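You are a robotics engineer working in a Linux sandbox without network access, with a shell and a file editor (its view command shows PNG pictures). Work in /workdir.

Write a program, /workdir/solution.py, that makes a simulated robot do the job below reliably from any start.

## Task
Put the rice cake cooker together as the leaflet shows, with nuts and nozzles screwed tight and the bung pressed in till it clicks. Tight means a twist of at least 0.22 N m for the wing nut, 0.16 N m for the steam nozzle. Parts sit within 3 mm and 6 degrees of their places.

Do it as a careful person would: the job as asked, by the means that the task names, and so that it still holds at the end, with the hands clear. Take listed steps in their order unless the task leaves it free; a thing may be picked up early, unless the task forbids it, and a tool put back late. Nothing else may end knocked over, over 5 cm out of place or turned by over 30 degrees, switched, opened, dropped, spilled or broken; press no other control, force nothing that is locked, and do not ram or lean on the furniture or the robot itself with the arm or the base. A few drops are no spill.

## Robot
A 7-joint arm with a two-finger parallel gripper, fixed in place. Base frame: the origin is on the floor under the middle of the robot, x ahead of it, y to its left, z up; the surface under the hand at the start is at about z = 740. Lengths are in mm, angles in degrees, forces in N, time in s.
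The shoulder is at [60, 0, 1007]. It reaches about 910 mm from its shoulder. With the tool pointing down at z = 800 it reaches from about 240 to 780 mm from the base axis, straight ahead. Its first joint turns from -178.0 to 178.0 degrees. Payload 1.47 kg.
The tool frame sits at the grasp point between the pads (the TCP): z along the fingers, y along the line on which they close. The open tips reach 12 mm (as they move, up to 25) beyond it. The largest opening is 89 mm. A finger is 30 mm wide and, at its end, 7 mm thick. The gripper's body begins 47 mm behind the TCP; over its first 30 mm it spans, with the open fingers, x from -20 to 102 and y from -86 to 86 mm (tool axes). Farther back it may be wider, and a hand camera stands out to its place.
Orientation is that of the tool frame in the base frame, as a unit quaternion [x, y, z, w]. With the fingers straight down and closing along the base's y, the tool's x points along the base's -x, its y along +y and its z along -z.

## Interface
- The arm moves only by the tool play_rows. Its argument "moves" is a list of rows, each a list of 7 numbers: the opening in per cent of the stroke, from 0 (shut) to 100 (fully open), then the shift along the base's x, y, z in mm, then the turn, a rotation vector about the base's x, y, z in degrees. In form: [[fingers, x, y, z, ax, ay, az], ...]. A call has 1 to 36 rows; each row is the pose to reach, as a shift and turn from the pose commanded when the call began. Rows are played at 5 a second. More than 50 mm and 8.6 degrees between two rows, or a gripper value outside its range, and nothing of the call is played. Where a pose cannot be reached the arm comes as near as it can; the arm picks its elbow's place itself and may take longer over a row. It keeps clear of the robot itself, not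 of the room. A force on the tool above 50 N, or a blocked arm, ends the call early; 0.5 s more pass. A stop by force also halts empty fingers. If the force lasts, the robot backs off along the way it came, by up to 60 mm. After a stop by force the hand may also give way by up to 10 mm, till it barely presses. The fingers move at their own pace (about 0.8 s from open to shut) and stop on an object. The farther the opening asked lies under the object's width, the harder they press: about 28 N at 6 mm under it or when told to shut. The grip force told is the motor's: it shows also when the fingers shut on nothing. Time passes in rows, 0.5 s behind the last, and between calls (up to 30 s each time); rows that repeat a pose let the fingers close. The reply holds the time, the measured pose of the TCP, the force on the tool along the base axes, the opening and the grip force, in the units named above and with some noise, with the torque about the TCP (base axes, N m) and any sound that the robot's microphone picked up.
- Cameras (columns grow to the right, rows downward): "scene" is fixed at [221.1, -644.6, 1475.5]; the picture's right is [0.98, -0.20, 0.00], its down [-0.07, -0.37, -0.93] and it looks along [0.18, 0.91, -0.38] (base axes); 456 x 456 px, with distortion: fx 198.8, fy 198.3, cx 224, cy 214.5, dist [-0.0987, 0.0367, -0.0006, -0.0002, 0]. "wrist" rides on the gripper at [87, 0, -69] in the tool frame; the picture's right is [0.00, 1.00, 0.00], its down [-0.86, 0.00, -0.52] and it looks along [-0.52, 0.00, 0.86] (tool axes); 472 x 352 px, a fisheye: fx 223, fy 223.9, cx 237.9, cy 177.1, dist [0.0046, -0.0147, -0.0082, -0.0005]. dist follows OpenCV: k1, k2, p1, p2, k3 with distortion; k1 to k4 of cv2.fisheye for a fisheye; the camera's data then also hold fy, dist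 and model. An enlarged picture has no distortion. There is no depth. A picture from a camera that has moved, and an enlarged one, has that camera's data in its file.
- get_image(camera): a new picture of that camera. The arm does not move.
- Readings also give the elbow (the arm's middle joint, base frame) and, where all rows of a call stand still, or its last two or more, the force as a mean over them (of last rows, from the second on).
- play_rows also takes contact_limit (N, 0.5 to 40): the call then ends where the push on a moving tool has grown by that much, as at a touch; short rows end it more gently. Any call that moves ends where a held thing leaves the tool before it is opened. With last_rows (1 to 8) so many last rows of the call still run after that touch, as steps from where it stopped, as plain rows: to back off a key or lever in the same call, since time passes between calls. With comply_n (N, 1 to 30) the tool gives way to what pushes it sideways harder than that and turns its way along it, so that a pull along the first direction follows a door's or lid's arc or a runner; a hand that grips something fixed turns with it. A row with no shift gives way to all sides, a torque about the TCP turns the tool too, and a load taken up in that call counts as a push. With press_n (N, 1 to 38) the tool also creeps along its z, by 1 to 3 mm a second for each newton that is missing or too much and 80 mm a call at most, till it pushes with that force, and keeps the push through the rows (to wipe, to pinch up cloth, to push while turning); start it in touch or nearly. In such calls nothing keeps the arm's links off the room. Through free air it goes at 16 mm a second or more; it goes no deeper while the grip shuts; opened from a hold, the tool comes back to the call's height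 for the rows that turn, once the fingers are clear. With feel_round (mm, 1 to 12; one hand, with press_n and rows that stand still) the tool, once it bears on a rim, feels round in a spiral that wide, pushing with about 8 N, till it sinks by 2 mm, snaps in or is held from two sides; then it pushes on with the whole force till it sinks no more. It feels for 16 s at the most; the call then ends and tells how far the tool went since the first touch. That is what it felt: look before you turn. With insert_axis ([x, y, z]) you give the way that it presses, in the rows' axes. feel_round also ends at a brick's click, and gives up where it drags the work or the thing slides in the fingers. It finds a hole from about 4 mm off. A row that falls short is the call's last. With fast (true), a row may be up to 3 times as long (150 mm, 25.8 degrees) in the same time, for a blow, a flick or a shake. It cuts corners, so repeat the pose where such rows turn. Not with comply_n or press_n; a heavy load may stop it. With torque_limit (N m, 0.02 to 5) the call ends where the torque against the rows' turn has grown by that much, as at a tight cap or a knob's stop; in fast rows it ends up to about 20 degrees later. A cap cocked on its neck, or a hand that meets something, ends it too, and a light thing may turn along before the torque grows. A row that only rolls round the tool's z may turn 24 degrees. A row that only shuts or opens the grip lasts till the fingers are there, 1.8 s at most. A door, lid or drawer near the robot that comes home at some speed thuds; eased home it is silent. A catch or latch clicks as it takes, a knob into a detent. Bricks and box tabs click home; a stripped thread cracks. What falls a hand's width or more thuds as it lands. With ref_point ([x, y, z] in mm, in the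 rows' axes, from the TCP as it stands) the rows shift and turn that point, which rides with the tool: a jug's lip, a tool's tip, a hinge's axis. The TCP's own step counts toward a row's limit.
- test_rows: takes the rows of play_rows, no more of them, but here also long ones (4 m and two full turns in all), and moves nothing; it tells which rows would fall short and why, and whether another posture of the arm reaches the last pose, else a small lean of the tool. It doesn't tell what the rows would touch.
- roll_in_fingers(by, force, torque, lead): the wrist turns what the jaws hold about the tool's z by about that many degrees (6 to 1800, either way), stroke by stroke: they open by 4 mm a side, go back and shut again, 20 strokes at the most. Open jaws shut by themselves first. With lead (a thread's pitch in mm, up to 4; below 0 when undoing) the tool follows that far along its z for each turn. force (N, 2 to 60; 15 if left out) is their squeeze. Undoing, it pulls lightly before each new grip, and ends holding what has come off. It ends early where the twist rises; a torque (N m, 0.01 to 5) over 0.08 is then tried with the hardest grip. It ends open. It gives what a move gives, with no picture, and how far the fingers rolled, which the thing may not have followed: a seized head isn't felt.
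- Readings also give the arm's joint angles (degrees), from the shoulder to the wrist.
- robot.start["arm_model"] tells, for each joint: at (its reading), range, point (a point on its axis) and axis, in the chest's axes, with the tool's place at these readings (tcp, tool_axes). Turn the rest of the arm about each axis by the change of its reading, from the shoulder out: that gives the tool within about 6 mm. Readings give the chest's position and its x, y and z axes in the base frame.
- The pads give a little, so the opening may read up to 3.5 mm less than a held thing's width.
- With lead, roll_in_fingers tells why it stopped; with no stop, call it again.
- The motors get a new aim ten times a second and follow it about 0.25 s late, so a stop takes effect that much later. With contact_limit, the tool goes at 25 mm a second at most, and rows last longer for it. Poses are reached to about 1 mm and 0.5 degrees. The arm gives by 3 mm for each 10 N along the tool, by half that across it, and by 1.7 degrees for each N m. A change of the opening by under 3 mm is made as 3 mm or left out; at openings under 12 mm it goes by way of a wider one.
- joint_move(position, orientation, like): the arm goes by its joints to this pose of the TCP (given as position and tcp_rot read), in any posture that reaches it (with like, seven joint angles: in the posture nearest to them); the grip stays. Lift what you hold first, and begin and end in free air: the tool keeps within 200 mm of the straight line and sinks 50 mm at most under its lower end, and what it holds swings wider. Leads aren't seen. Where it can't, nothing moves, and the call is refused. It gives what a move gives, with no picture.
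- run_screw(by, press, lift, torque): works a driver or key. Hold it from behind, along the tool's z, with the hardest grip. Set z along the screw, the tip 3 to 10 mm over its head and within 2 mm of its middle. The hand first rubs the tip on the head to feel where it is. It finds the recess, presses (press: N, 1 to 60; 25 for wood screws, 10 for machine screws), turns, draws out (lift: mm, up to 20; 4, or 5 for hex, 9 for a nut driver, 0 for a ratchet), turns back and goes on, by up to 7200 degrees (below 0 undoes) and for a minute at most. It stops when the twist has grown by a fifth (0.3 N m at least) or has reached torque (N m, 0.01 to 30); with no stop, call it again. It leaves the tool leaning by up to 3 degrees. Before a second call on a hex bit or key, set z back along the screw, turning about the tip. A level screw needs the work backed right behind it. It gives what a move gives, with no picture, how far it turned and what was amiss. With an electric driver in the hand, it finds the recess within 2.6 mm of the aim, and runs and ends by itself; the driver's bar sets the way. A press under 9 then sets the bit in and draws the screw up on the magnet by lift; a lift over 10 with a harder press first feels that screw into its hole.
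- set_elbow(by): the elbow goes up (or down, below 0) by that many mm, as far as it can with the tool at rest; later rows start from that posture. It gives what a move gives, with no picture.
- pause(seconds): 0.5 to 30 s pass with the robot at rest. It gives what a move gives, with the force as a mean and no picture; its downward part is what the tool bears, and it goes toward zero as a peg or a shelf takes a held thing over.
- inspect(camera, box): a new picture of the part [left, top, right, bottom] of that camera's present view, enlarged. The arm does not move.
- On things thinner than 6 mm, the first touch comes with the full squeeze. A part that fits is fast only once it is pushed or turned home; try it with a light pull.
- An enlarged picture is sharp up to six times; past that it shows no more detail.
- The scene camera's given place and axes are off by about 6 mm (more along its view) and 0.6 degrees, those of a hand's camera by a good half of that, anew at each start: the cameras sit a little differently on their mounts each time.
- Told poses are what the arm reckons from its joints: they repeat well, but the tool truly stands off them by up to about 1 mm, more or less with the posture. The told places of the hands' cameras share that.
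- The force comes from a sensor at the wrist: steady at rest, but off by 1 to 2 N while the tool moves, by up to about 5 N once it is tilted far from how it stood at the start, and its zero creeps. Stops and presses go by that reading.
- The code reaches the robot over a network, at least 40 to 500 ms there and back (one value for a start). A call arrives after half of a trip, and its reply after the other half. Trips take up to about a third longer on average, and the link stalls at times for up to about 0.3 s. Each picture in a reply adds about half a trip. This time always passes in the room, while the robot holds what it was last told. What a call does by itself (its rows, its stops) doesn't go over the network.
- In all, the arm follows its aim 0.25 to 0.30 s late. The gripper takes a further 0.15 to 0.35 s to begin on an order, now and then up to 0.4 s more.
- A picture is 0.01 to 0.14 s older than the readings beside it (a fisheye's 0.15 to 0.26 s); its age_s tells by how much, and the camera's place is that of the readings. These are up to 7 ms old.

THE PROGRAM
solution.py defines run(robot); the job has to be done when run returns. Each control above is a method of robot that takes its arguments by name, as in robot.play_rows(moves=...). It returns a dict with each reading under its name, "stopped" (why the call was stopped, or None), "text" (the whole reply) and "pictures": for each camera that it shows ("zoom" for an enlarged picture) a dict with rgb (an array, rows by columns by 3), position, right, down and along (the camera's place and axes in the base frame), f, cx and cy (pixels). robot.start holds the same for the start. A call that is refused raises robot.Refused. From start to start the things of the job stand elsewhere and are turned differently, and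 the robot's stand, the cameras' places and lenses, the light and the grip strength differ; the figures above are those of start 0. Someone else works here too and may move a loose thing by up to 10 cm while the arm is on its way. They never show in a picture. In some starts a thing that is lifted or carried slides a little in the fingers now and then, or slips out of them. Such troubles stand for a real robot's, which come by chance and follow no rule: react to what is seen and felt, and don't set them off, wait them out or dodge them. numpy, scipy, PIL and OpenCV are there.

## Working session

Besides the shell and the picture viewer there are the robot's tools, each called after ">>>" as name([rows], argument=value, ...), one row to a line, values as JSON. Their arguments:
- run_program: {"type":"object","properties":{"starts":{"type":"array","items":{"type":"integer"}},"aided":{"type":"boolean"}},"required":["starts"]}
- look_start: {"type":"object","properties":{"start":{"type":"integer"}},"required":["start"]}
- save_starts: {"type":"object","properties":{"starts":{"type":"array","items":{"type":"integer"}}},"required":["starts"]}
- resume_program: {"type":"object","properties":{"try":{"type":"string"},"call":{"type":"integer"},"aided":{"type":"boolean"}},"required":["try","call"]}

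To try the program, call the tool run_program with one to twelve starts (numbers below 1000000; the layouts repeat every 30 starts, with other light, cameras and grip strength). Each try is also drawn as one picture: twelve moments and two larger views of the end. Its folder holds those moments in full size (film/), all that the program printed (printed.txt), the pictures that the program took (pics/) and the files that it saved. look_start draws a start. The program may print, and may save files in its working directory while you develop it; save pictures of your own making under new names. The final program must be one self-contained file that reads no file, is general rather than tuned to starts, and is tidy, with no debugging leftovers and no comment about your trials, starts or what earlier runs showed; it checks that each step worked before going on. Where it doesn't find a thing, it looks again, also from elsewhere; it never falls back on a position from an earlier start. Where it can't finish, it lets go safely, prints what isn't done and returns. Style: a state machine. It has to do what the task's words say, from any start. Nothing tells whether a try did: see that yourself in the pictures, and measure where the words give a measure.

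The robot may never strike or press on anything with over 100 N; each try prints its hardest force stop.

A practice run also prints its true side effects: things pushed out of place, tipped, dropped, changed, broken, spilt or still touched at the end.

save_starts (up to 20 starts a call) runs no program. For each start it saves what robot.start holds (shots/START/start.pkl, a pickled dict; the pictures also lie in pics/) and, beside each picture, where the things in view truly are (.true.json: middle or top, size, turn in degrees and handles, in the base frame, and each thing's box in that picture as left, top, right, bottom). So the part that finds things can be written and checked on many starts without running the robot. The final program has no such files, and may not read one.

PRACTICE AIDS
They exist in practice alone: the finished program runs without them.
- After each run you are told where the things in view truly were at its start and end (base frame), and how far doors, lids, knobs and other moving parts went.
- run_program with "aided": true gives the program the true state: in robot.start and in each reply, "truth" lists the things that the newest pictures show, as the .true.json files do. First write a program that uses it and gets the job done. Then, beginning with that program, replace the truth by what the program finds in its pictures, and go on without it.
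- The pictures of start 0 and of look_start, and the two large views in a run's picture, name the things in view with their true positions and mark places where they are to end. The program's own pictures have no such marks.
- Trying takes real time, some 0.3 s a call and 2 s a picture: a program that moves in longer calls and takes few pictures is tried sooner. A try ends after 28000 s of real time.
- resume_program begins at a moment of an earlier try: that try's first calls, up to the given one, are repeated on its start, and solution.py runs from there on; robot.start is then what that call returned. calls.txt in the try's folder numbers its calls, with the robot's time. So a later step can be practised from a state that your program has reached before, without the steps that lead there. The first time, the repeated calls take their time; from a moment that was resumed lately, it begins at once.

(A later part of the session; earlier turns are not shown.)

>>> run_program(starts=[180,181,182,183,184,185,186,187,188,189,190,191], aided=true)

```text
start 180: the program ran to its end; ended at 1965 s after 1033 calls; force stops 0; side effects: none; picture: runs/056_start180/film.png
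truly, at the start (base frame, mm): cooker drum middle [530.0, 440.0, 800.0], turned -41.0 degrees; splash plate middle [775.0, 261.0, 786.0], turned 54.0 degrees; sealing ring middle [655.0, 77.0, 744.0], turned 140.0 degrees; cooker lid middle [397.0, 722.0, 755.0], turned -58.0 degrees; bamboo tube middle [135.0, 515.0, 795.0], turned -98.0 degrees; bamboo tube middle [260.0, 526.0, 795.0], turned -170.0 degrees; bamboo tube middle [98.0, 600.0, 795.0], turned -29.0 degrees; wing nut middle [292.0, 427.0, 748.0], turned -16.0 degrees; wing nut middle [570.0, 175.0, 748.0], turned 125.0 degrees; steam nozzle middle [453.0, 283.0, 751.0], turned -125.0 degrees; steam nozzle middle [390.0, 335.0, 751.0], turned 158.0 degrees; steam nozzle middle [339.0, 382.0, 751.0], turned -58.0 degrees; filler bung middle [605.0, 266.0, 755.0], turned 169.0 degrees
truly, at the end (base frame, mm): cooker drum middle [483.0, 411.0, 800.0], turned -50.0 degrees; sealing ring middle [485.0, 409.0, 844.0], turned 166.0 degrees; cooker lid middle [485.0, 409.0, 863.0], turned -50.0 degrees; bamboo tube middle [517.0, 371.0, 940.0], turned 130.0 degrees; bamboo tube middle [485.0, 408.0, 940.0], turned -109.0 degrees; bamboo tube middle [453.0, 447.0, 940.0], turned 15.0 degrees; wing nut middle [562.0, 473.0, 863.0], turned -16.0 degrees; wing nut middle [408.0, 345.0, 863.0], turned 136.0 degrees; steam nozzle middle [517.0, 370.0, 891.0], turned -31.0 degrees; steam nozzle middle [453.0, 447.0, 891.0], turned -40.0 degrees; steam nozzle middle [485.0, 409.0, 891.0], turned -60.0 degrees; filler bung middle [413.0, 495.0, 843.0], turned -60.0 degrees
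Trouble in carry: the part slipped out of the fingers
Trouble in transfer: the part slipped out of the fingers
Trouble in pick: the part slipped out of the fingers
Trouble in pick: the bung is not where it was
The cooker is together.

start 181: the program ran to its end; ended at 1443 s after 655 calls; force stops 0; side effects: none; picture: runs/056_start181/film.png
truly, at the start (base frame, mm): cooker drum middle [507.0, 46.0, 800.0], turned -95.0 degrees; splash plate middle [595.0, -190.0, 786.0], turned -93.0 degrees; sealing ring middle [400.0, -257.0, 744.0], turned 17.0 degrees; cooker lid middle [589.0, 364.0, 755.0], turned -95.0 degrees; bamboo tube middle [319.0, 434.0, 795.0], turned 19.0 degrees; bamboo tube middle [410.0, 418.0, 795.0], turned -5.0 degrees; bamboo tube middle [329.0, 354.0, 795.0], turned 97.0 degrees; wing nut middle [421.0, 234.0, 748.0], turned -140.0 degrees; wing nut middle [337.0, 48.0, 748.0], turned -11.0 degrees; steam nozzle middle [349.0, 139.0, 751.0], turned 160.0 degrees; steam nozzle middle [291.0, 122.0, 751.0], turned 116.0 degrees; steam nozzle middle [317.0, -66.0, 751.0], turned 40.0 degrees; filler bung middle [541.0, -343.0, 755.0], turned -85.0 degrees
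truly, at the end (base frame, mm): cooker drum middle [505.0, 48.0, 800.0], turned -99.0 degrees; sealing ring middle [505.0, 47.0, 844.0], turned 56.0 degrees; cooker lid middle [504.0, 46.0, 863.0], turned -99.0 degrees; bamboo tube middle [505.0, 46.0, 940.0], turned 42.0 degrees; bamboo tube middle [497.0, -4.0, 940.0], turned 27.0 degrees; bamboo tube middle [511.0, 95.0, 940.0], turned 126.0 degrees; wing nut middle [406.0, 61.0, 863.0], turned 165.0 degrees; wing nut middle [604.0, 30.0, 863.0], turned 138.0 degrees; steam nozzle middle [497.0, -4.0, 891.0], turned -105.0 degrees; steam nozzle middle [512.0, 95.0, 891.0], turned -93.0 degrees; steam nozzle middle [504.0, 46.0, 891.0], turned -80.0 degrees; filler bung middle [522.0, 156.0, 843.0], turned 30.0 degrees; cooker leaflet middle [813.0, -156.0, 873.0], turned -86.0 degrees
The cooker is together.

start 182: the program ran to its end; ended at 1586 s after 703 calls; force stops 0; side effects: none; picture: runs/056_start182/film.png
truly, at the start (base frame, mm): cooker drum middle [345.0, 490.0, 800.0], turned -45.0 degrees; splash plate middle [585.0, 391.0, 786.0], turned 48.0 degrees; sealing ring middle [430.0, 255.0, 744.0], turned 43.0 degrees; cooker lid middle [287.0, 792.0, 755.0], turned -33.0 degrees; bamboo tube middle [-17.0, 715.0, 795.0], turned 25.0 degrees; bamboo tube middle [149.0, 625.0, 795.0], turned 151.0 degrees; bamboo tube middle [76.0, 673.0, 795.0], turned -30.0 degrees; wing nut middle [100.0, 508.0, 748.0], turned -151.0 degrees; wing nut middle [612.0, 188.0, 748.0], turned -151.0 degrees; steam nozzle middle [283.0, 314.0, 751.0], turned -99.0 degrees; steam nozzle middle [84.0, 583.0, 751.0], turned -39.0 degrees; steam nozzle middle [158.0, 463.0, 751.0],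 turned -94.0 degrees; filler bung middle [720.0, 275.0, 755.0], turned -79.0 degrees
truly, at the end (base frame, mm): cooker drum middle [342.0, 493.0, 800.0], turned -51.0 degrees; sealing ring middle [343.0, 490.0, 844.0], turned 62.0 degrees; cooker lid middle [343.0, 490.0, 863.0], turned -51.0 degrees; bamboo tube middle [375.0, 451.0, 940.0], turned 57.0 degrees; bamboo tube middle [313.0, 529.0, 940.0], turned -161.0 degrees; bamboo tube middle [344.0, 490.0, 940.0], turned -5.0 degrees; wing nut middle [421.0, 553.0, 863.0], turned 175.0 degrees; wing nut middle [265.0, 428.0, 863.0], turned -143.0 degrees; steam nozzle middle [312.0, 529.0, 891.0], turned -23.0 degrees; steam nozzle middle [375.0, 451.0, 891.0], turned -65.0 degrees; steam nozzle middle [343.0, 490.0, 891.0], turned -18.0 degrees; filler bung middle [273.0, 578.0, 843.0], turned 24.0 degrees
The cooker is together.

start 183: the program ran to its end; ended at 1332 s after 649 calls; force stops 0; side effects: none; picture: runs/056_start183/film.png
truly, at the start (base frame, mm): cooker drum middle [461.0, 392.0, 800.0], turned -47.0 degrees; splash plate middle [671.0, 296.0, 786.0], turned -49.0 degrees; sealing ring middle [566.0, 148.0, 744.0], turned -45.0 degrees; cooker lid middle [324.0, 653.0, 755.0], turned -108.0 degrees; bamboo tube middle [109.0, 523.0, 795.0], turned -153.0 degrees; bamboo tube middle [175.0, 394.0, 795.0], turned -147.0 degrees; bamboo tube middle [229.0, 498.0, 795.0], turned 1.0 degrees; wing nut middle [263.0, 422.0, 748.0], turned 32.0 degrees; wing nut middle [399.0, 203.0, 751.0], turned -10.0 degrees; steam nozzle middle [340.0, 259.0, 751.0], turned 159.0 degrees; steam nozzle middle [301.0, 330.0, 751.0], turned -117.0 degrees; steam nozzle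 middle [483.0, 67.0, 751.0], turned 21.0 degrees
truly, at the end (base frame, mm): cooker drum middle [455.0, 392.0, 800.0], turned -55.0 degrees; cooker lid middle [457.0, 390.0, 863.0], turned -55.0 degrees; bamboo tube middle [486.0, 349.0, 940.0], turned -112.0 degrees; bamboo tube middle [428.0, 431.0, 940.0], turned -96.0 degrees; bamboo tube middle [457.0, 390.0, 940.0], turned 54.0 degrees; wing nut middle [539.0, 448.0, 863.0], turned -6.0 degrees; wing nut middle [375.0, 333.0, 863.0], turned 18.0 degrees; steam nozzle middle [486.0, 349.0, 891.0], turned -64.0 degrees; steam nozzle middle [428.0, 431.0, 891.0], turned -36.0 degrees; steam nozzle middle [457.0, 390.0, 891.0], turned -46.0 degrees; filler bung middle [392.0, 482.0, 843.0], turned 61.0 degrees; cooker leaflet middle [840.0, 477.0, 873.0], turned -55.0 degrees
The cooker is together.

start 184: the program ran to its end; ended at 1327 s after 649 calls; force stops 0; side effects: none; picture: runs/056_start184/film.png
truly, at the start (base frame, mm): cooker drum middle [470.0, 123.0, 800.0], turned -179.0 degrees; splash plate middle [550.0, -78.0, 786.0], turned -92.0 degrees; sealing ring middle [348.0, -211.0, 744.0], turned -162.0 degrees; cooker lid middle [530.0, 502.0, 755.0], turned 143.0 degrees; bamboo tube middle [425.0, 279.0, 795.0], turned 65.0 degrees; bamboo tube middle [299.0, 456.0, 795.0], turned -99.0 degrees; bamboo tube middle [288.0, 523.0, 795.0], turned 119.0 degrees; wing nut middle [349.0, -50.0, 748.0], turned -114.0 degrees; wing nut middle [292.0, -6.0, 748.0], turned -28.0 degrees; steam nozzle middle [267.0, 323.0, 751.0], turned 160.0 degrees; steam nozzle middle [336.0, 369.0, 751.0], turned 30.0 degrees; steam nozzle middle [506.0, 296.0, 751.0], turned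 -44.0 degrees; filler bung middle [495.0, -240.0, 755.0], turned -137.0 degrees
truly, at the end (base frame, mm): cooker drum middle [471.0, 124.0, 800.0], turned 178.0 degrees; sealing ring middle [468.0, 124.0, 844.0], turned -82.0 degrees; cooker lid middle [468.0, 124.0, 863.0], turned -1.0 degrees; bamboo tube middle [468.0, 123.0, 940.0], turned -35.0 degrees; bamboo tube middle [418.0, 126.0, 940.0], turned -163.0 degrees; bamboo tube middle [518.0, 123.0, 940.0], turned 52.0 degrees; wing nut middle [471.0, 224.0, 863.0], turned -178.0 degrees; wing nut middle [465.0, 24.0, 863.0], turned 139.0 degrees; steam nozzle middle [518.0, 123.0, 891.0], turned -57.0 degrees; steam nozzle middle [468.0, 124.0, 891.0], turned -69.0 degrees; steam nozzle middle [418.0, 125.0, 891.0], turned -88.0 degrees; filler bung middle [580.0, 121.0, 843.0], turned -109.0 degrees; cooker leaflet middle [756.0, -128.0, 873.0], turned -82.0 degrees
The cooker is together.

start 185: the program ran to its end; ended at 1322 s after 700 calls; force stops 0; side effects: none; picture: runs/056_start185/film.png
truly, at the start (base frame, mm): cooker drum middle [332.0, 412.0, 800.0], turned -45.0 degrees; splash plate middle [567.0, 323.0, 786.0], turned -38.0 degrees; sealing ring middle [444.0, 162.0, 744.0], turned -34.0 degrees; cooker lid middle [227.0, 692.0, 755.0], turned -28.0 degrees; bamboo tube middle [411.0, 566.0, 795.0], turned -137.0 degrees; bamboo tube middle [134.0, 372.0, 795.0], turned 56.0 degrees; bamboo tube middle [88.0, 536.0, 795.0], turned 168.0 degrees; wing nut middle [25.0, 580.0, 748.0], turned -65.0 degrees; wing nut middle [286.0, 219.0, 748.0], turned -13.0 degrees; steam nozzle middle [113.0, 475.0, 751.0], turned -172.0 degrees; steam nozzle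 middle [204.0, 320.0, 751.0], turned -81.0 degrees; steam nozzle middle [151.0, 516.0, 751.0], turned -167.0 degrees; filler bung middle [677.0, 181.0, 755.0], turned -92.0 degrees
truly, at the end (base frame, mm): cooker drum middle [347.0, 421.0, 800.0], turned -45.0 degrees; sealing ring middle [351.0, 419.0, 846.0], turned 1.0 degrees; cooker lid middle [351.0, 419.0, 871.0], turned -45.0 degrees; bamboo tube middle [411.0, 566.0, 795.0], turned -137.0 degrees; bamboo tube middle [224.0, 609.0, 795.0], turned 52.0 degrees; bamboo tube middle [88.0, 536.0, 795.0], turned 168.0 degrees; wing nut middle [420.0, 490.0, 863.0], turned -157.0 degrees; wing nut middle [205.0, 308.0, 747.0], turned -60.0 degrees; steam nozzle middle [113.0, 475.0, 751.0], turned -172.0 degrees; steam nozzle middle [517.0, 269.0, 751.0], turned 92.0 degrees; steam nozzle middle [151.0, 516.0, 751.0], turned -167.0 degrees; filler bung middle [677.0, 181.0, 755.0], turned -92.0 degrees
Trouble in run_nut: the fingers missed the wings
Trouble in pick: the wing nut is not where it was
Trouble in regrip: the fingers missed the wings
Trouble in regrip: the fingers missed the wings
Trouble in regrip: the fingers missed the wings
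Trouble in regrip: the fingers missed the wings
Trouble in regrip: the fingers missed the wings
Trouble in regrip: the fingers missed the wings
Trouble in regrip: the fingers missed the wings
Not done: wing nut, wing nut, steam nozzle, steam nozzle, steam nozzle, bung, bamboo tube, bamboo tube, bamboo tube

start 186: the program ran to its end; ended at 1530 s after 716 calls; force stops 0; side effects: none; picture: runs/056_start186/film.png
truly, at the start (base frame, mm): cooker drum middle [404.0, 479.0, 800.0], turned -138.0 degrees; splash plate middle [577.0, 325.0, 786.0], turned -134.0 degrees; sealing ring middle [460.0, 184.0, 744.0], turned -45.0 degrees; cooker lid middle [205.0, 749.0, 755.0], turned 168.0 degrees; bamboo tube middle [104.0, 444.0, 795.0], turned 62.0 degrees; bamboo tube middle [93.0, 606.0, 795.0], turned -141.0 degrees; bamboo tube middle [98.0, 536.0, 795.0], turned 15.0 degrees; wing nut middle [21.0, 495.0, 748.0], turned 98.0 degrees; wing nut middle [717.0, 170.0, 748.0], turned -27.0 degrees; steam nozzle middle [218.0, 409.0, 751.0], turned 177.0 degrees; steam nozzle middle [184.0, 503.0, 751.0], turned -30.0 degrees; steam nozzle middle [319.0, 224.0, 751.0], turned -43.0 degrees; filler bung middle [646.0, 155.0, 755.0], turned -138.0 degrees
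truly, at the end (base frame, mm): cooker drum middle [403.0, 481.0, 800.0], turned -146.0 degrees; sealing ring middle [402.0, 479.0, 844.0], turned 7.0 degrees; cooker lid middle [401.0, 479.0, 863.0], turned 35.0 degrees; bamboo tube middle [442.0, 507.0, 940.0], turned 12.0 degrees; bamboo tube middle [401.0, 478.0, 940.0], turned 167.0 degrees; bamboo tube middle [359.0, 451.0, 940.0], turned -37.0 degrees; wing nut middle [457.0, 397.0, 863.0], turned -133.0 degrees; wing nut middle [344.0, 562.0, 863.0], turned 33.0 degrees; steam nozzle middle [442.0, 507.0, 891.0], turned -24.0 degrees; steam nozzle middle [360.0, 450.0, 891.0], turned 29.0 degrees; steam nozzle middle [401.0, 479.0, 891.0], turned -38.0 degrees; filler bung middle [493.0, 542.0, 843.0], turned -118.0 degrees
Trouble in transfer: the part slipped out of the fingers
Trouble in pick: the part slipped out of the fingers
The cooker is together.

start 187: the program ran to its end; ended at 1669 s after 759 calls; force stops 0; side effects: none; picture: runs/056_start187/film.png
truly, at the start (base frame, mm): cooker drum middle [340.0, -348.0, 800.0], turned -134.0 degrees; splash plate middle [236.0, -583.0, 786.0], turned -132.0 degrees; sealing ring middle [66.0, -465.0, 744.0], turned -156.0 degrees; cooker lid middle [663.0, -279.0, 755.0], turned 140.0 degrees; bamboo tube middle [532.0, -82.0, 795.0], turned -41.0 degrees; bamboo tube middle [497.0, 15.0, 795.0], turned -76.0 degrees; bamboo tube middle [550.0, -163.0, 795.0], turned 86.0 degrees; wing nut middle [397.0, -156.0, 748.0], turned 148.0 degrees; wing nut middle [319.0, -161.0, 748.0], turned -143.0 degrees; steam nozzle middle [444.0, -478.0, 751.0], turned 156.0 degrees; steam nozzle middle [463.0, -180.0, 751.0],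 turned -159.0 degrees; steam nozzle middle [455.0, -105.0, 751.0], turned 70.0 degrees; filler bung middle [215.0, -740.0, 755.0], turned -68.0 degrees
truly, at the end (base frame, mm): cooker drum middle [342.0, -340.0, 800.0], turned -143.0 degrees; sealing ring middle [341.0, -341.0, 844.0], turned -127.0 degrees; cooker lid middle [340.0, -341.0, 863.0], turned 37.0 degrees; bamboo tube middle [340.0, -341.0, 940.0], turned 37.0 degrees; bamboo tube middle [380.0, -311.0, 940.0], turned -41.0 degrees; bamboo tube middle [300.0, -371.0, 940.0], turned -38.0 degrees; wing nut middle [279.0, -262.0, 863.0], turned -84.0 degrees; wing nut middle [401.0, -421.0, 863.0], turned -114.0 degrees; steam nozzle middle [301.0, -371.0, 891.0], turned -130.0 degrees; steam nozzle middle [380.0, -310.0, 891.0], turned 118.0 degrees; steam nozzle middle [340.0, -341.0, 891.0], turned -158.0 degrees; filler bung middle [429.0, -274.0, 843.0], turned 48.0 degrees
Trouble in transfer: the part slipped out of the fingers
The cooker is together.

start 188: the program ran to its end; ended at 1776 s after 933 calls; force stops 0; side effects: none; picture: runs/056_start188/film.png
truly, at the start (base frame, mm): cooker drum middle [426.0, 399.0, 800.0], turned -55.0 degrees; splash plate middle [619.0, 277.0, 786.0], turned 135.0 degrees; sealing ring middle [606.0, 24.0, 744.0], turned 28.0 degrees; cooker lid middle [296.0, 692.0, 755.0], turned -147.0 degrees; bamboo tube middle [153.0, 440.0, 795.0], turned 142.0 degrees; bamboo tube middle [24.0, 555.0, 795.0], turned 58.0 degrees; bamboo tube middle [117.0, 601.0, 795.0], turned 122.0 degrees; wing nut middle [42.0, 473.0, 748.0], turned 151.0 degrees; wing nut middle [407.0, 170.0, 751.0], turned 18.0 degrees; steam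 nozzle middle [285.0, 286.0, 751.0], turned -78.0 degrees; steam nozzle middle [186.0, 494.0, 751.0], turned 23.0 degrees; steam nozzle middle [187.0, 351.0, 751.0], turned -163.0 degrees; filler bung middle [535.0, 157.0, 755.0], turned -53.0 degrees
truly, at the end (base frame, mm): cooker drum middle [416.0, 418.0, 800.0], turned -70.0 degrees; cooker lid middle [417.0, 415.0, 863.0], turned -70.0 degrees; bamboo tube middle [416.0, 415.0, 940.0], turned 174.0 degrees; bamboo tube middle [434.0, 368.0, 940.0], turned 74.0 degrees; bamboo tube middle [400.0, 462.0, 940.0], turned 169.0 degrees; wing nut middle [511.0, 450.0, 863.0], turned -28.0 degrees; wing nut middle [323.0, 381.0, 863.0], turned 11.0 degrees; steam nozzle middle [417.0, 415.0, 891.0], turned -76.0 degrees; steam nozzle middle [434.0, 368.0, 891.0], turned -84.0 degrees; steam nozzle middle [400.0, 462.0, 891.0], turned -166.0 degrees; filler bung middle [378.0, 521.0, 843.0], turned -19.0 degrees
Trouble in transfer: the part slipped out of the fingers
Trouble in carry: the part slipped out of the fingers
Trouble in carry: the part slipped out of the fingers
Trouble in pick: the bung is not where it was
Trouble in carry: the part slipped out of the fingers
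The cooker is together.

start 189: the program ran to its end; ended at 2013 s after 895 calls; force stops 0; side effects: none; picture: runs/056_start189/film.png
truly, at the start (base frame, mm): cooker drum middle [310.0, 464.0, 800.0], turned 137.0 degrees; splash plate middle [566.0, 395.0, 786.0], turned -43.0 degrees; sealing ring middle [455.0, 228.0, 744.0], turned -150.0 degrees; cooker lid middle [173.0, 779.0, 755.0], turned -148.0 degrees; bamboo tube middle [-68.0, 685.0, 795.0], turned 36.0 degrees; bamboo tube middle [26.0, 611.0, 795.0], turned -99.0 degrees; bamboo tube middle [180.0, 567.0, 795.0], turned -138.0 degrees; wing nut middle [26.0, 528.0, 748.0], turned -9.0 degrees; wing nut middle [120.0, 601.0, 748.0], turned 13.0 degrees; steam nozzle middle [53.0, 456.0, 751.0], turned 167.0 degrees; steam nozzle middle [193.0, 351.0, 751.0], turned 80.0 degrees; steam nozzle middle [122.0, 406.0, 751.0], turned 91.0 degrees; filler bung middle [622.0, 173.0, 755.0], turned -96.0 degrees
truly, at the end (base frame, mm): cooker drum middle [317.0, 457.0, 800.0], turned 130.0 degrees; sealing ring middle [315.0, 459.0, 844.0], turned -126.0 degrees; cooker lid middle [315.0, 459.0, 863.0], turned 131.0 degrees; bamboo tube middle [283.0, 497.0, 940.0], turned 65.0 degrees; bamboo tube middle [316.0, 459.0, 940.0], turned -62.0 degrees; bamboo tube middle [348.0, 420.0, 940.0], turned -129.0 degrees; wing nut middle [391.0, 524.0, 863.0], turned 29.0 degrees; wing nut middle [239.0, 394.0, 863.0], turned 17.0 degrees; steam nozzle middle [315.0, 459.0, 891.0], turned -30.0 degrees; steam nozzle middle [283.0, 497.0, 891.0], turned -22.0 degrees; steam nozzle middle [348.0, 421.0, 891.0], turned -33.0 degrees; filler bung middle [388.0, 374.0, 843.0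], turned 18.0 degrees
Trouble in carry: the part slipped out of the fingers
Trouble in carry: the part slipped out of the fingers
Trouble in carry: the part slipped out of the fingers
Trouble in transfer: the part slipped out of the fingers
The cooker is together.

start 190: the program ran to its end; ended at 1590 s after 645 calls; force stops 0; side effects: none; picture: runs/056_start190/film.png
truly, at the start (base frame, mm): cooker drum middle [449.0, 440.0, 800.0], turned -134.0 degrees; splash plate middle [706.0, 323.0, 786.0], turned 67.0 degrees; sealing ring middle [496.0, 133.0, 744.0], turned 129.0 degrees; cooker lid middle [287.0, 715.0, 755.0], turned -22.0 degrees; bamboo tube middle [254.0, 494.0, 795.0], turned -84.0 degrees; bamboo tube middle [82.0, 589.0, 795.0], turned -72.0 degrees; bamboo tube middle [154.0, 592.0, 795.0], turned -129.0 degrees; wing nut middle [120.0, 512.0, 748.0], turned 42.0 degrees; wing nut middle [650.0, 163.0, 748.0], turned 43.0 degrees; steam nozzle middle [205.0, 358.0, 751.0], turned -151.0 degrees; steam nozzle middle [157.0, 442.0, 751.0], turned 98.0 degrees; steam nozzle middle [328.0, 240.0, 751.0], turned -166.0 degrees; filler bung middle [723.0, 110.0, 755.0], turned 67.0 degrees
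truly, at the end (base frame, mm): cooker drum middle [448.0, 441.0, 800.0], turned -143.0 degrees; sealing ring middle [446.0, 439.0, 844.0], turned -149.0 degrees; cooker lid middle [446.0, 440.0, 863.0], turned -143.0 degrees; bamboo tube middle [446.0, 439.0, 940.0], turned -116.0 degrees; bamboo tube middle [486.0, 470.0, 940.0], turned 178.0 degrees; bamboo tube middle [406.0, 409.0, 940.0], turned -174.0 degrees; wing nut middle [506.0, 359.0, 863.0], turned 172.0 degrees; wing nut middle [385.0, 519.0, 863.0], turned 12.0 degrees; steam nozzle middle [446.0, 440.0, 891.0], turned -43.0 degrees; steam nozzle middle [406.0, 410.0, 891.0], turned -38.0 degrees; steam nozzle middle [486.0, 470.0, 891.0], turned -42.0 degrees; filler bung middle [535.0, 507.0, 843.0], turned 94.0 degrees; cooker leaflet middle [856.0, 463.0, 873.0], turned -47.0 degrees
The cooker is together.

start 191: the program ran to its end; ended at 1746 s after 919 calls; force stops 0; side effects: none; picture: runs/056_start191/film.png
truly, at the start (base frame, mm): cooker drum middle [451.0, 313.0, 800.0], turned -45.0 degrees; splash plate middle [713.0, 227.0, 786.0], turned 45.0 degrees; sealing ring middle [669.0, -23.0, 744.0], turned -29.0 degrees; cooker lid middle [308.0, 605.0, 755.0], turned -119.0 degrees; bamboo tube middle [148.0, 413.0, 795.0], turned -79.0 degrees; bamboo tube middle [238.0, 323.0, 795.0], turned -136.0 degrees; bamboo tube middle [179.0, 502.0, 795.0], turned -64.0 degrees; wing nut middle [472.0, 94.0, 748.0], turned 130.0 degrees; wing nut middle [570.0, 108.0, 748.0], turned -148.0 degrees; steam nozzle middle [627.0, 385.0, 751.0], turned 63.0 degrees; steam nozzle middle [546.0, 163.0, 751.0], turned -102.0 degrees; steam nozzle middle [277.0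, 238.0, 751.0], turned -101.0 degrees
truly, at the end (base frame, mm): cooker drum middle [444.0, 319.0, 800.0], turned -53.0 degrees; sealing ring middle [447.0, 317.0, 844.0], turned 4.0 degrees; cooker lid middle [446.0, 317.0, 863.0], turned 127.0 degrees; bamboo tube middle [446.0, 317.0, 940.0], turned -30.0 degrees; bamboo tube middle [416.0, 357.0, 940.0], turned -65.0 degrees; bamboo tube middle [476.0, 278.0, 940.0], turned 37.0 degrees; wing nut middle [366.0, 256.0, 863.0], turned 6.0 degrees; wing nut middle [526.0, 377.0, 863.0], turned 169.0 degrees; steam nozzle middle [476.0, 277.0, 891.0], turned -47.0 degrees; steam nozzle middle [416.0, 357.0, 891.0], turned -53.0 degrees; steam nozzle middle [446.0, 317.0, 891.0], turned -48.0 degrees; filler bung middle [379.0, 406.0, 843.0], turned 52.0 degrees
Trouble in pick: the part slipped out of the fingers
Trouble in carry: the part slipped out of the fingers
Trouble in carry: the part slipped out of the fingers
Trouble in transfer: the part slipped out of the fingers
The cooker is together.
```

```bash
cd /workdir; grep -n "==\|Trouble\|TROUBLE" runs/056_start185/log.txt | sed -n 1,90p | cut -c1-150; cat tmp/lg.sh
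```

```text
1:== #0 t0 survey seat None 
12:== #17 t22.7 find_cooker seat None 
24:== #42 t61.9 take_stock seat None 
29:== #42 t61.9 look_closer seat None 
30:== #42 t61.9 choose seat None 
31:== #42 t61.9 pick seat splash plate splash plate tilt 0 at [569.0, 321.0, 786.0] r602 lean 0 seat
41:== #53 t93.8 carry seat splash plate 
43:== #54 t98.0 insert seat splash plate 
49:== #59 t111.3 release seat splash plate 
52:== #61 t114.1 check seat splash plate 
58:== #68 t122.8 choose seat splash plate 
59:== #68 t122.8 pick seat sealing ring sealing ring tilt 0 at [446.0, 162.0, 744.0] r419 lean 0 seat
69:== #79 t139.3 carry seat sealing ring 
72:== #82 t143.8 insert seat sealing ring 
78:== #87 t155.0 release seat sealing ring 
81:== #89 t157.7 check seat sealing ring 
87:== #96 t165.9 choose seat sealing ring 
88:== #96 t165.9 pick seat lid lid tilt 0 at [227.0, 690.0, 755.0] r710 lean 0 seat
98:== #107 t184.9 carry seat lid 
100:== #108 t189.6 insert seat lid 
106:== #113 t198.5 release seat lid 
109:== #115 t201.4 check seat lid 
115:== #122 t209.1 choose seat lid 
116:== #122 t209.1 pick seat wing nut wing nut tilt 90 at [286.0, 219.0, 748.0] r315 lean 0 to [514.0, 262.0, 740.0]
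129:== #136 t234.3 transfer seat wing nut 
136:== #142 t249.2 choose seat wing nut 
137:== #142 t249.2 pick seat wing nut wing nut tilt 0 at [514.0, 262.0, 751.0] r525 lean 0 seat
149:== #155 t270.1 carry seat wing nut 
153:== #159 t278.6 insert seat wing nut 
158:== #162 t285.8 start_thread seat wing nut 
162:== #165 t295.7 insert seat wing nut 
167:== #168 t299.7 start_thread seat wing nut 
171:== #171 t309.6 insert seat wing nut 
176:== #174 t313.7 start_thread seat wing nut 
180:== #177 t324.0 insert seat wing nut 
185:== #180 t328.4 start_thread seat wing nut 
189:== #183 t334.7 run_nut seat wing nut 
195:!! TROUBLE run_nut the fingers missed the wings
196:== #188 t355.5 recover seat wing nut 
197:== #188 t355.5 clear_hand seat wing nut 
200:== #190 t358.5 survey seat wing nut 
211:== #209 t380.7 find_cooker seat wing nut 
220:== #223 t403.7 take_stock seat wing nut 
225:== #223 t403.7 look_closer seat wing nut 
226:== #223 t403.7 choose seat wing nut 
227:== #223 t403.7 pick seat wing nut bamboo tube tilt 0 at [133.0, 370.0, 795.0] r377 lean 0 to [223.0, 609.0, 740.0]
237:== #234 t443.4 transfer seat wing nut 
243:== #239 t454.0 choose seat wing nut 
244:== #239 t454.0 pick seat wing nut steam nozzle tilt 102 at [209.0, 325.0, 751.0] r358 lean 0 to [500.0, 261.0, 755.0]
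257:== #253 t475.5 transfer seat wing nut 
264:== #259 t489.8 choose seat wing nut 
265:== #259 t489.8 pick seat wing nut wing nut tilt 0 at [231.0, 329.0, 751.0] r371 lean 44 to [564.0, 164.0, 740.0]
271:!! TROUBLE pick the wing nut is not where it was
272:== #265 t499.6 recover seat wing nut 
273:== #265 t499.6 clear_hand seat wing nut 
275:== #266 t503.4 survey seat wing nut 
285:== #282 t523.1 find_cooker seat wing nut 
293:== #295 t545.5 take_stock seat wing nut 
298:== #295 t545.5 look_closer seat wing nut 
299:== #295 t545.5 choose seat wing nut 
300:== #295 t545.5 pick seat wing nut wing nut tilt 90 at [25.0, 579.0, 748.0] r580 lean 24 to [105.0, 655.0, 748.0]
314:== #310 t583.8 transfer seat wing nut 
320:== #315 t593.2 choose seat wing nut 
321:== #315 t593.2 pick seat wing nut wing nut tilt 90 at [94.0, 654.0, 748.0] r655 lean 0 to [191.0, 404.0, 740.0]
333:== #328 t614.1 transfer seat wing nut 
341:== #335 t631.0 choose seat wing nut 
342:== #335 t631.0 pick seat wing nut wing nut tilt 0 at [191.0, 404.0, 751.0] r425 lean 0 seat
347:== #340 t637.4 choose seat wing nut 
348:== #340 t637.4 pick seat wing nut wing nut tilt 0 at [190.0, 403.0, 751.0] r424 lean 0 seat
359:== #352 t657.8 carry seat wing nut 
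362:== #355 t662.0 insert seat wing nut 
367:== #358 t669.1 start_thread seat wing nut 
371:== #361 t675.5 run_nut seat wing nut 
392:== #381 t756.2 tighten_nut seat wing nut 
449:== #437 t819.2 check seat wing nut 
460:== #444 t828.1 choose seat wing nut 
461:== #444 t828.1 regrip seat wing nut 
470:!! TROUBLE regrip the fingers missed the wings
471:== #452 t851.7 recover seat wing nut 
472:== #452 t851.7 clear_hand seat wing nut 
475:== #454 t854.6 survey seat wing nut 
486:== #473 t878.3 find_cooker seat wing nut 
495:== #487 t903.7 take_stock seat wing nut 
500:== #487 t903.7 look_closer seat wing nut 
501:== #487 t903.7 choose seat wing nut 
502:== #487 t903.7 regrip seat wing nut 
511:!! TROUBLE regrip the fingers missed the wings
512:== #495 t933.8 recover seat wing nut 
513:== #495 t933.8 clear_hand seat wing nut 
516:== #497 t937.1 survey seat wing nut 
#!/bin/bash
# lg.sh run from to : compact log
awk -v a=$2 -v b=$3 '{ if (match($0,/#[0-9]+/)) n=substr($0,RSTART+1,RLENGTH-1)+0; if (n>=a && n<=b) print }' /workdir/runs/$1/log.txt | sed -E 's/ q\[[^]]*\]//; s/stopped in row ([0-9]+): the force on the tool changed by as much as was asked/TOUCH r\1/; s/\.0([],])/\1/g; s/-0([],])/0\1/g; s/, /,/g; s/.contact_limit.: /cl/; s/ +/ /g' | cut -c1-${4:-230}
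```

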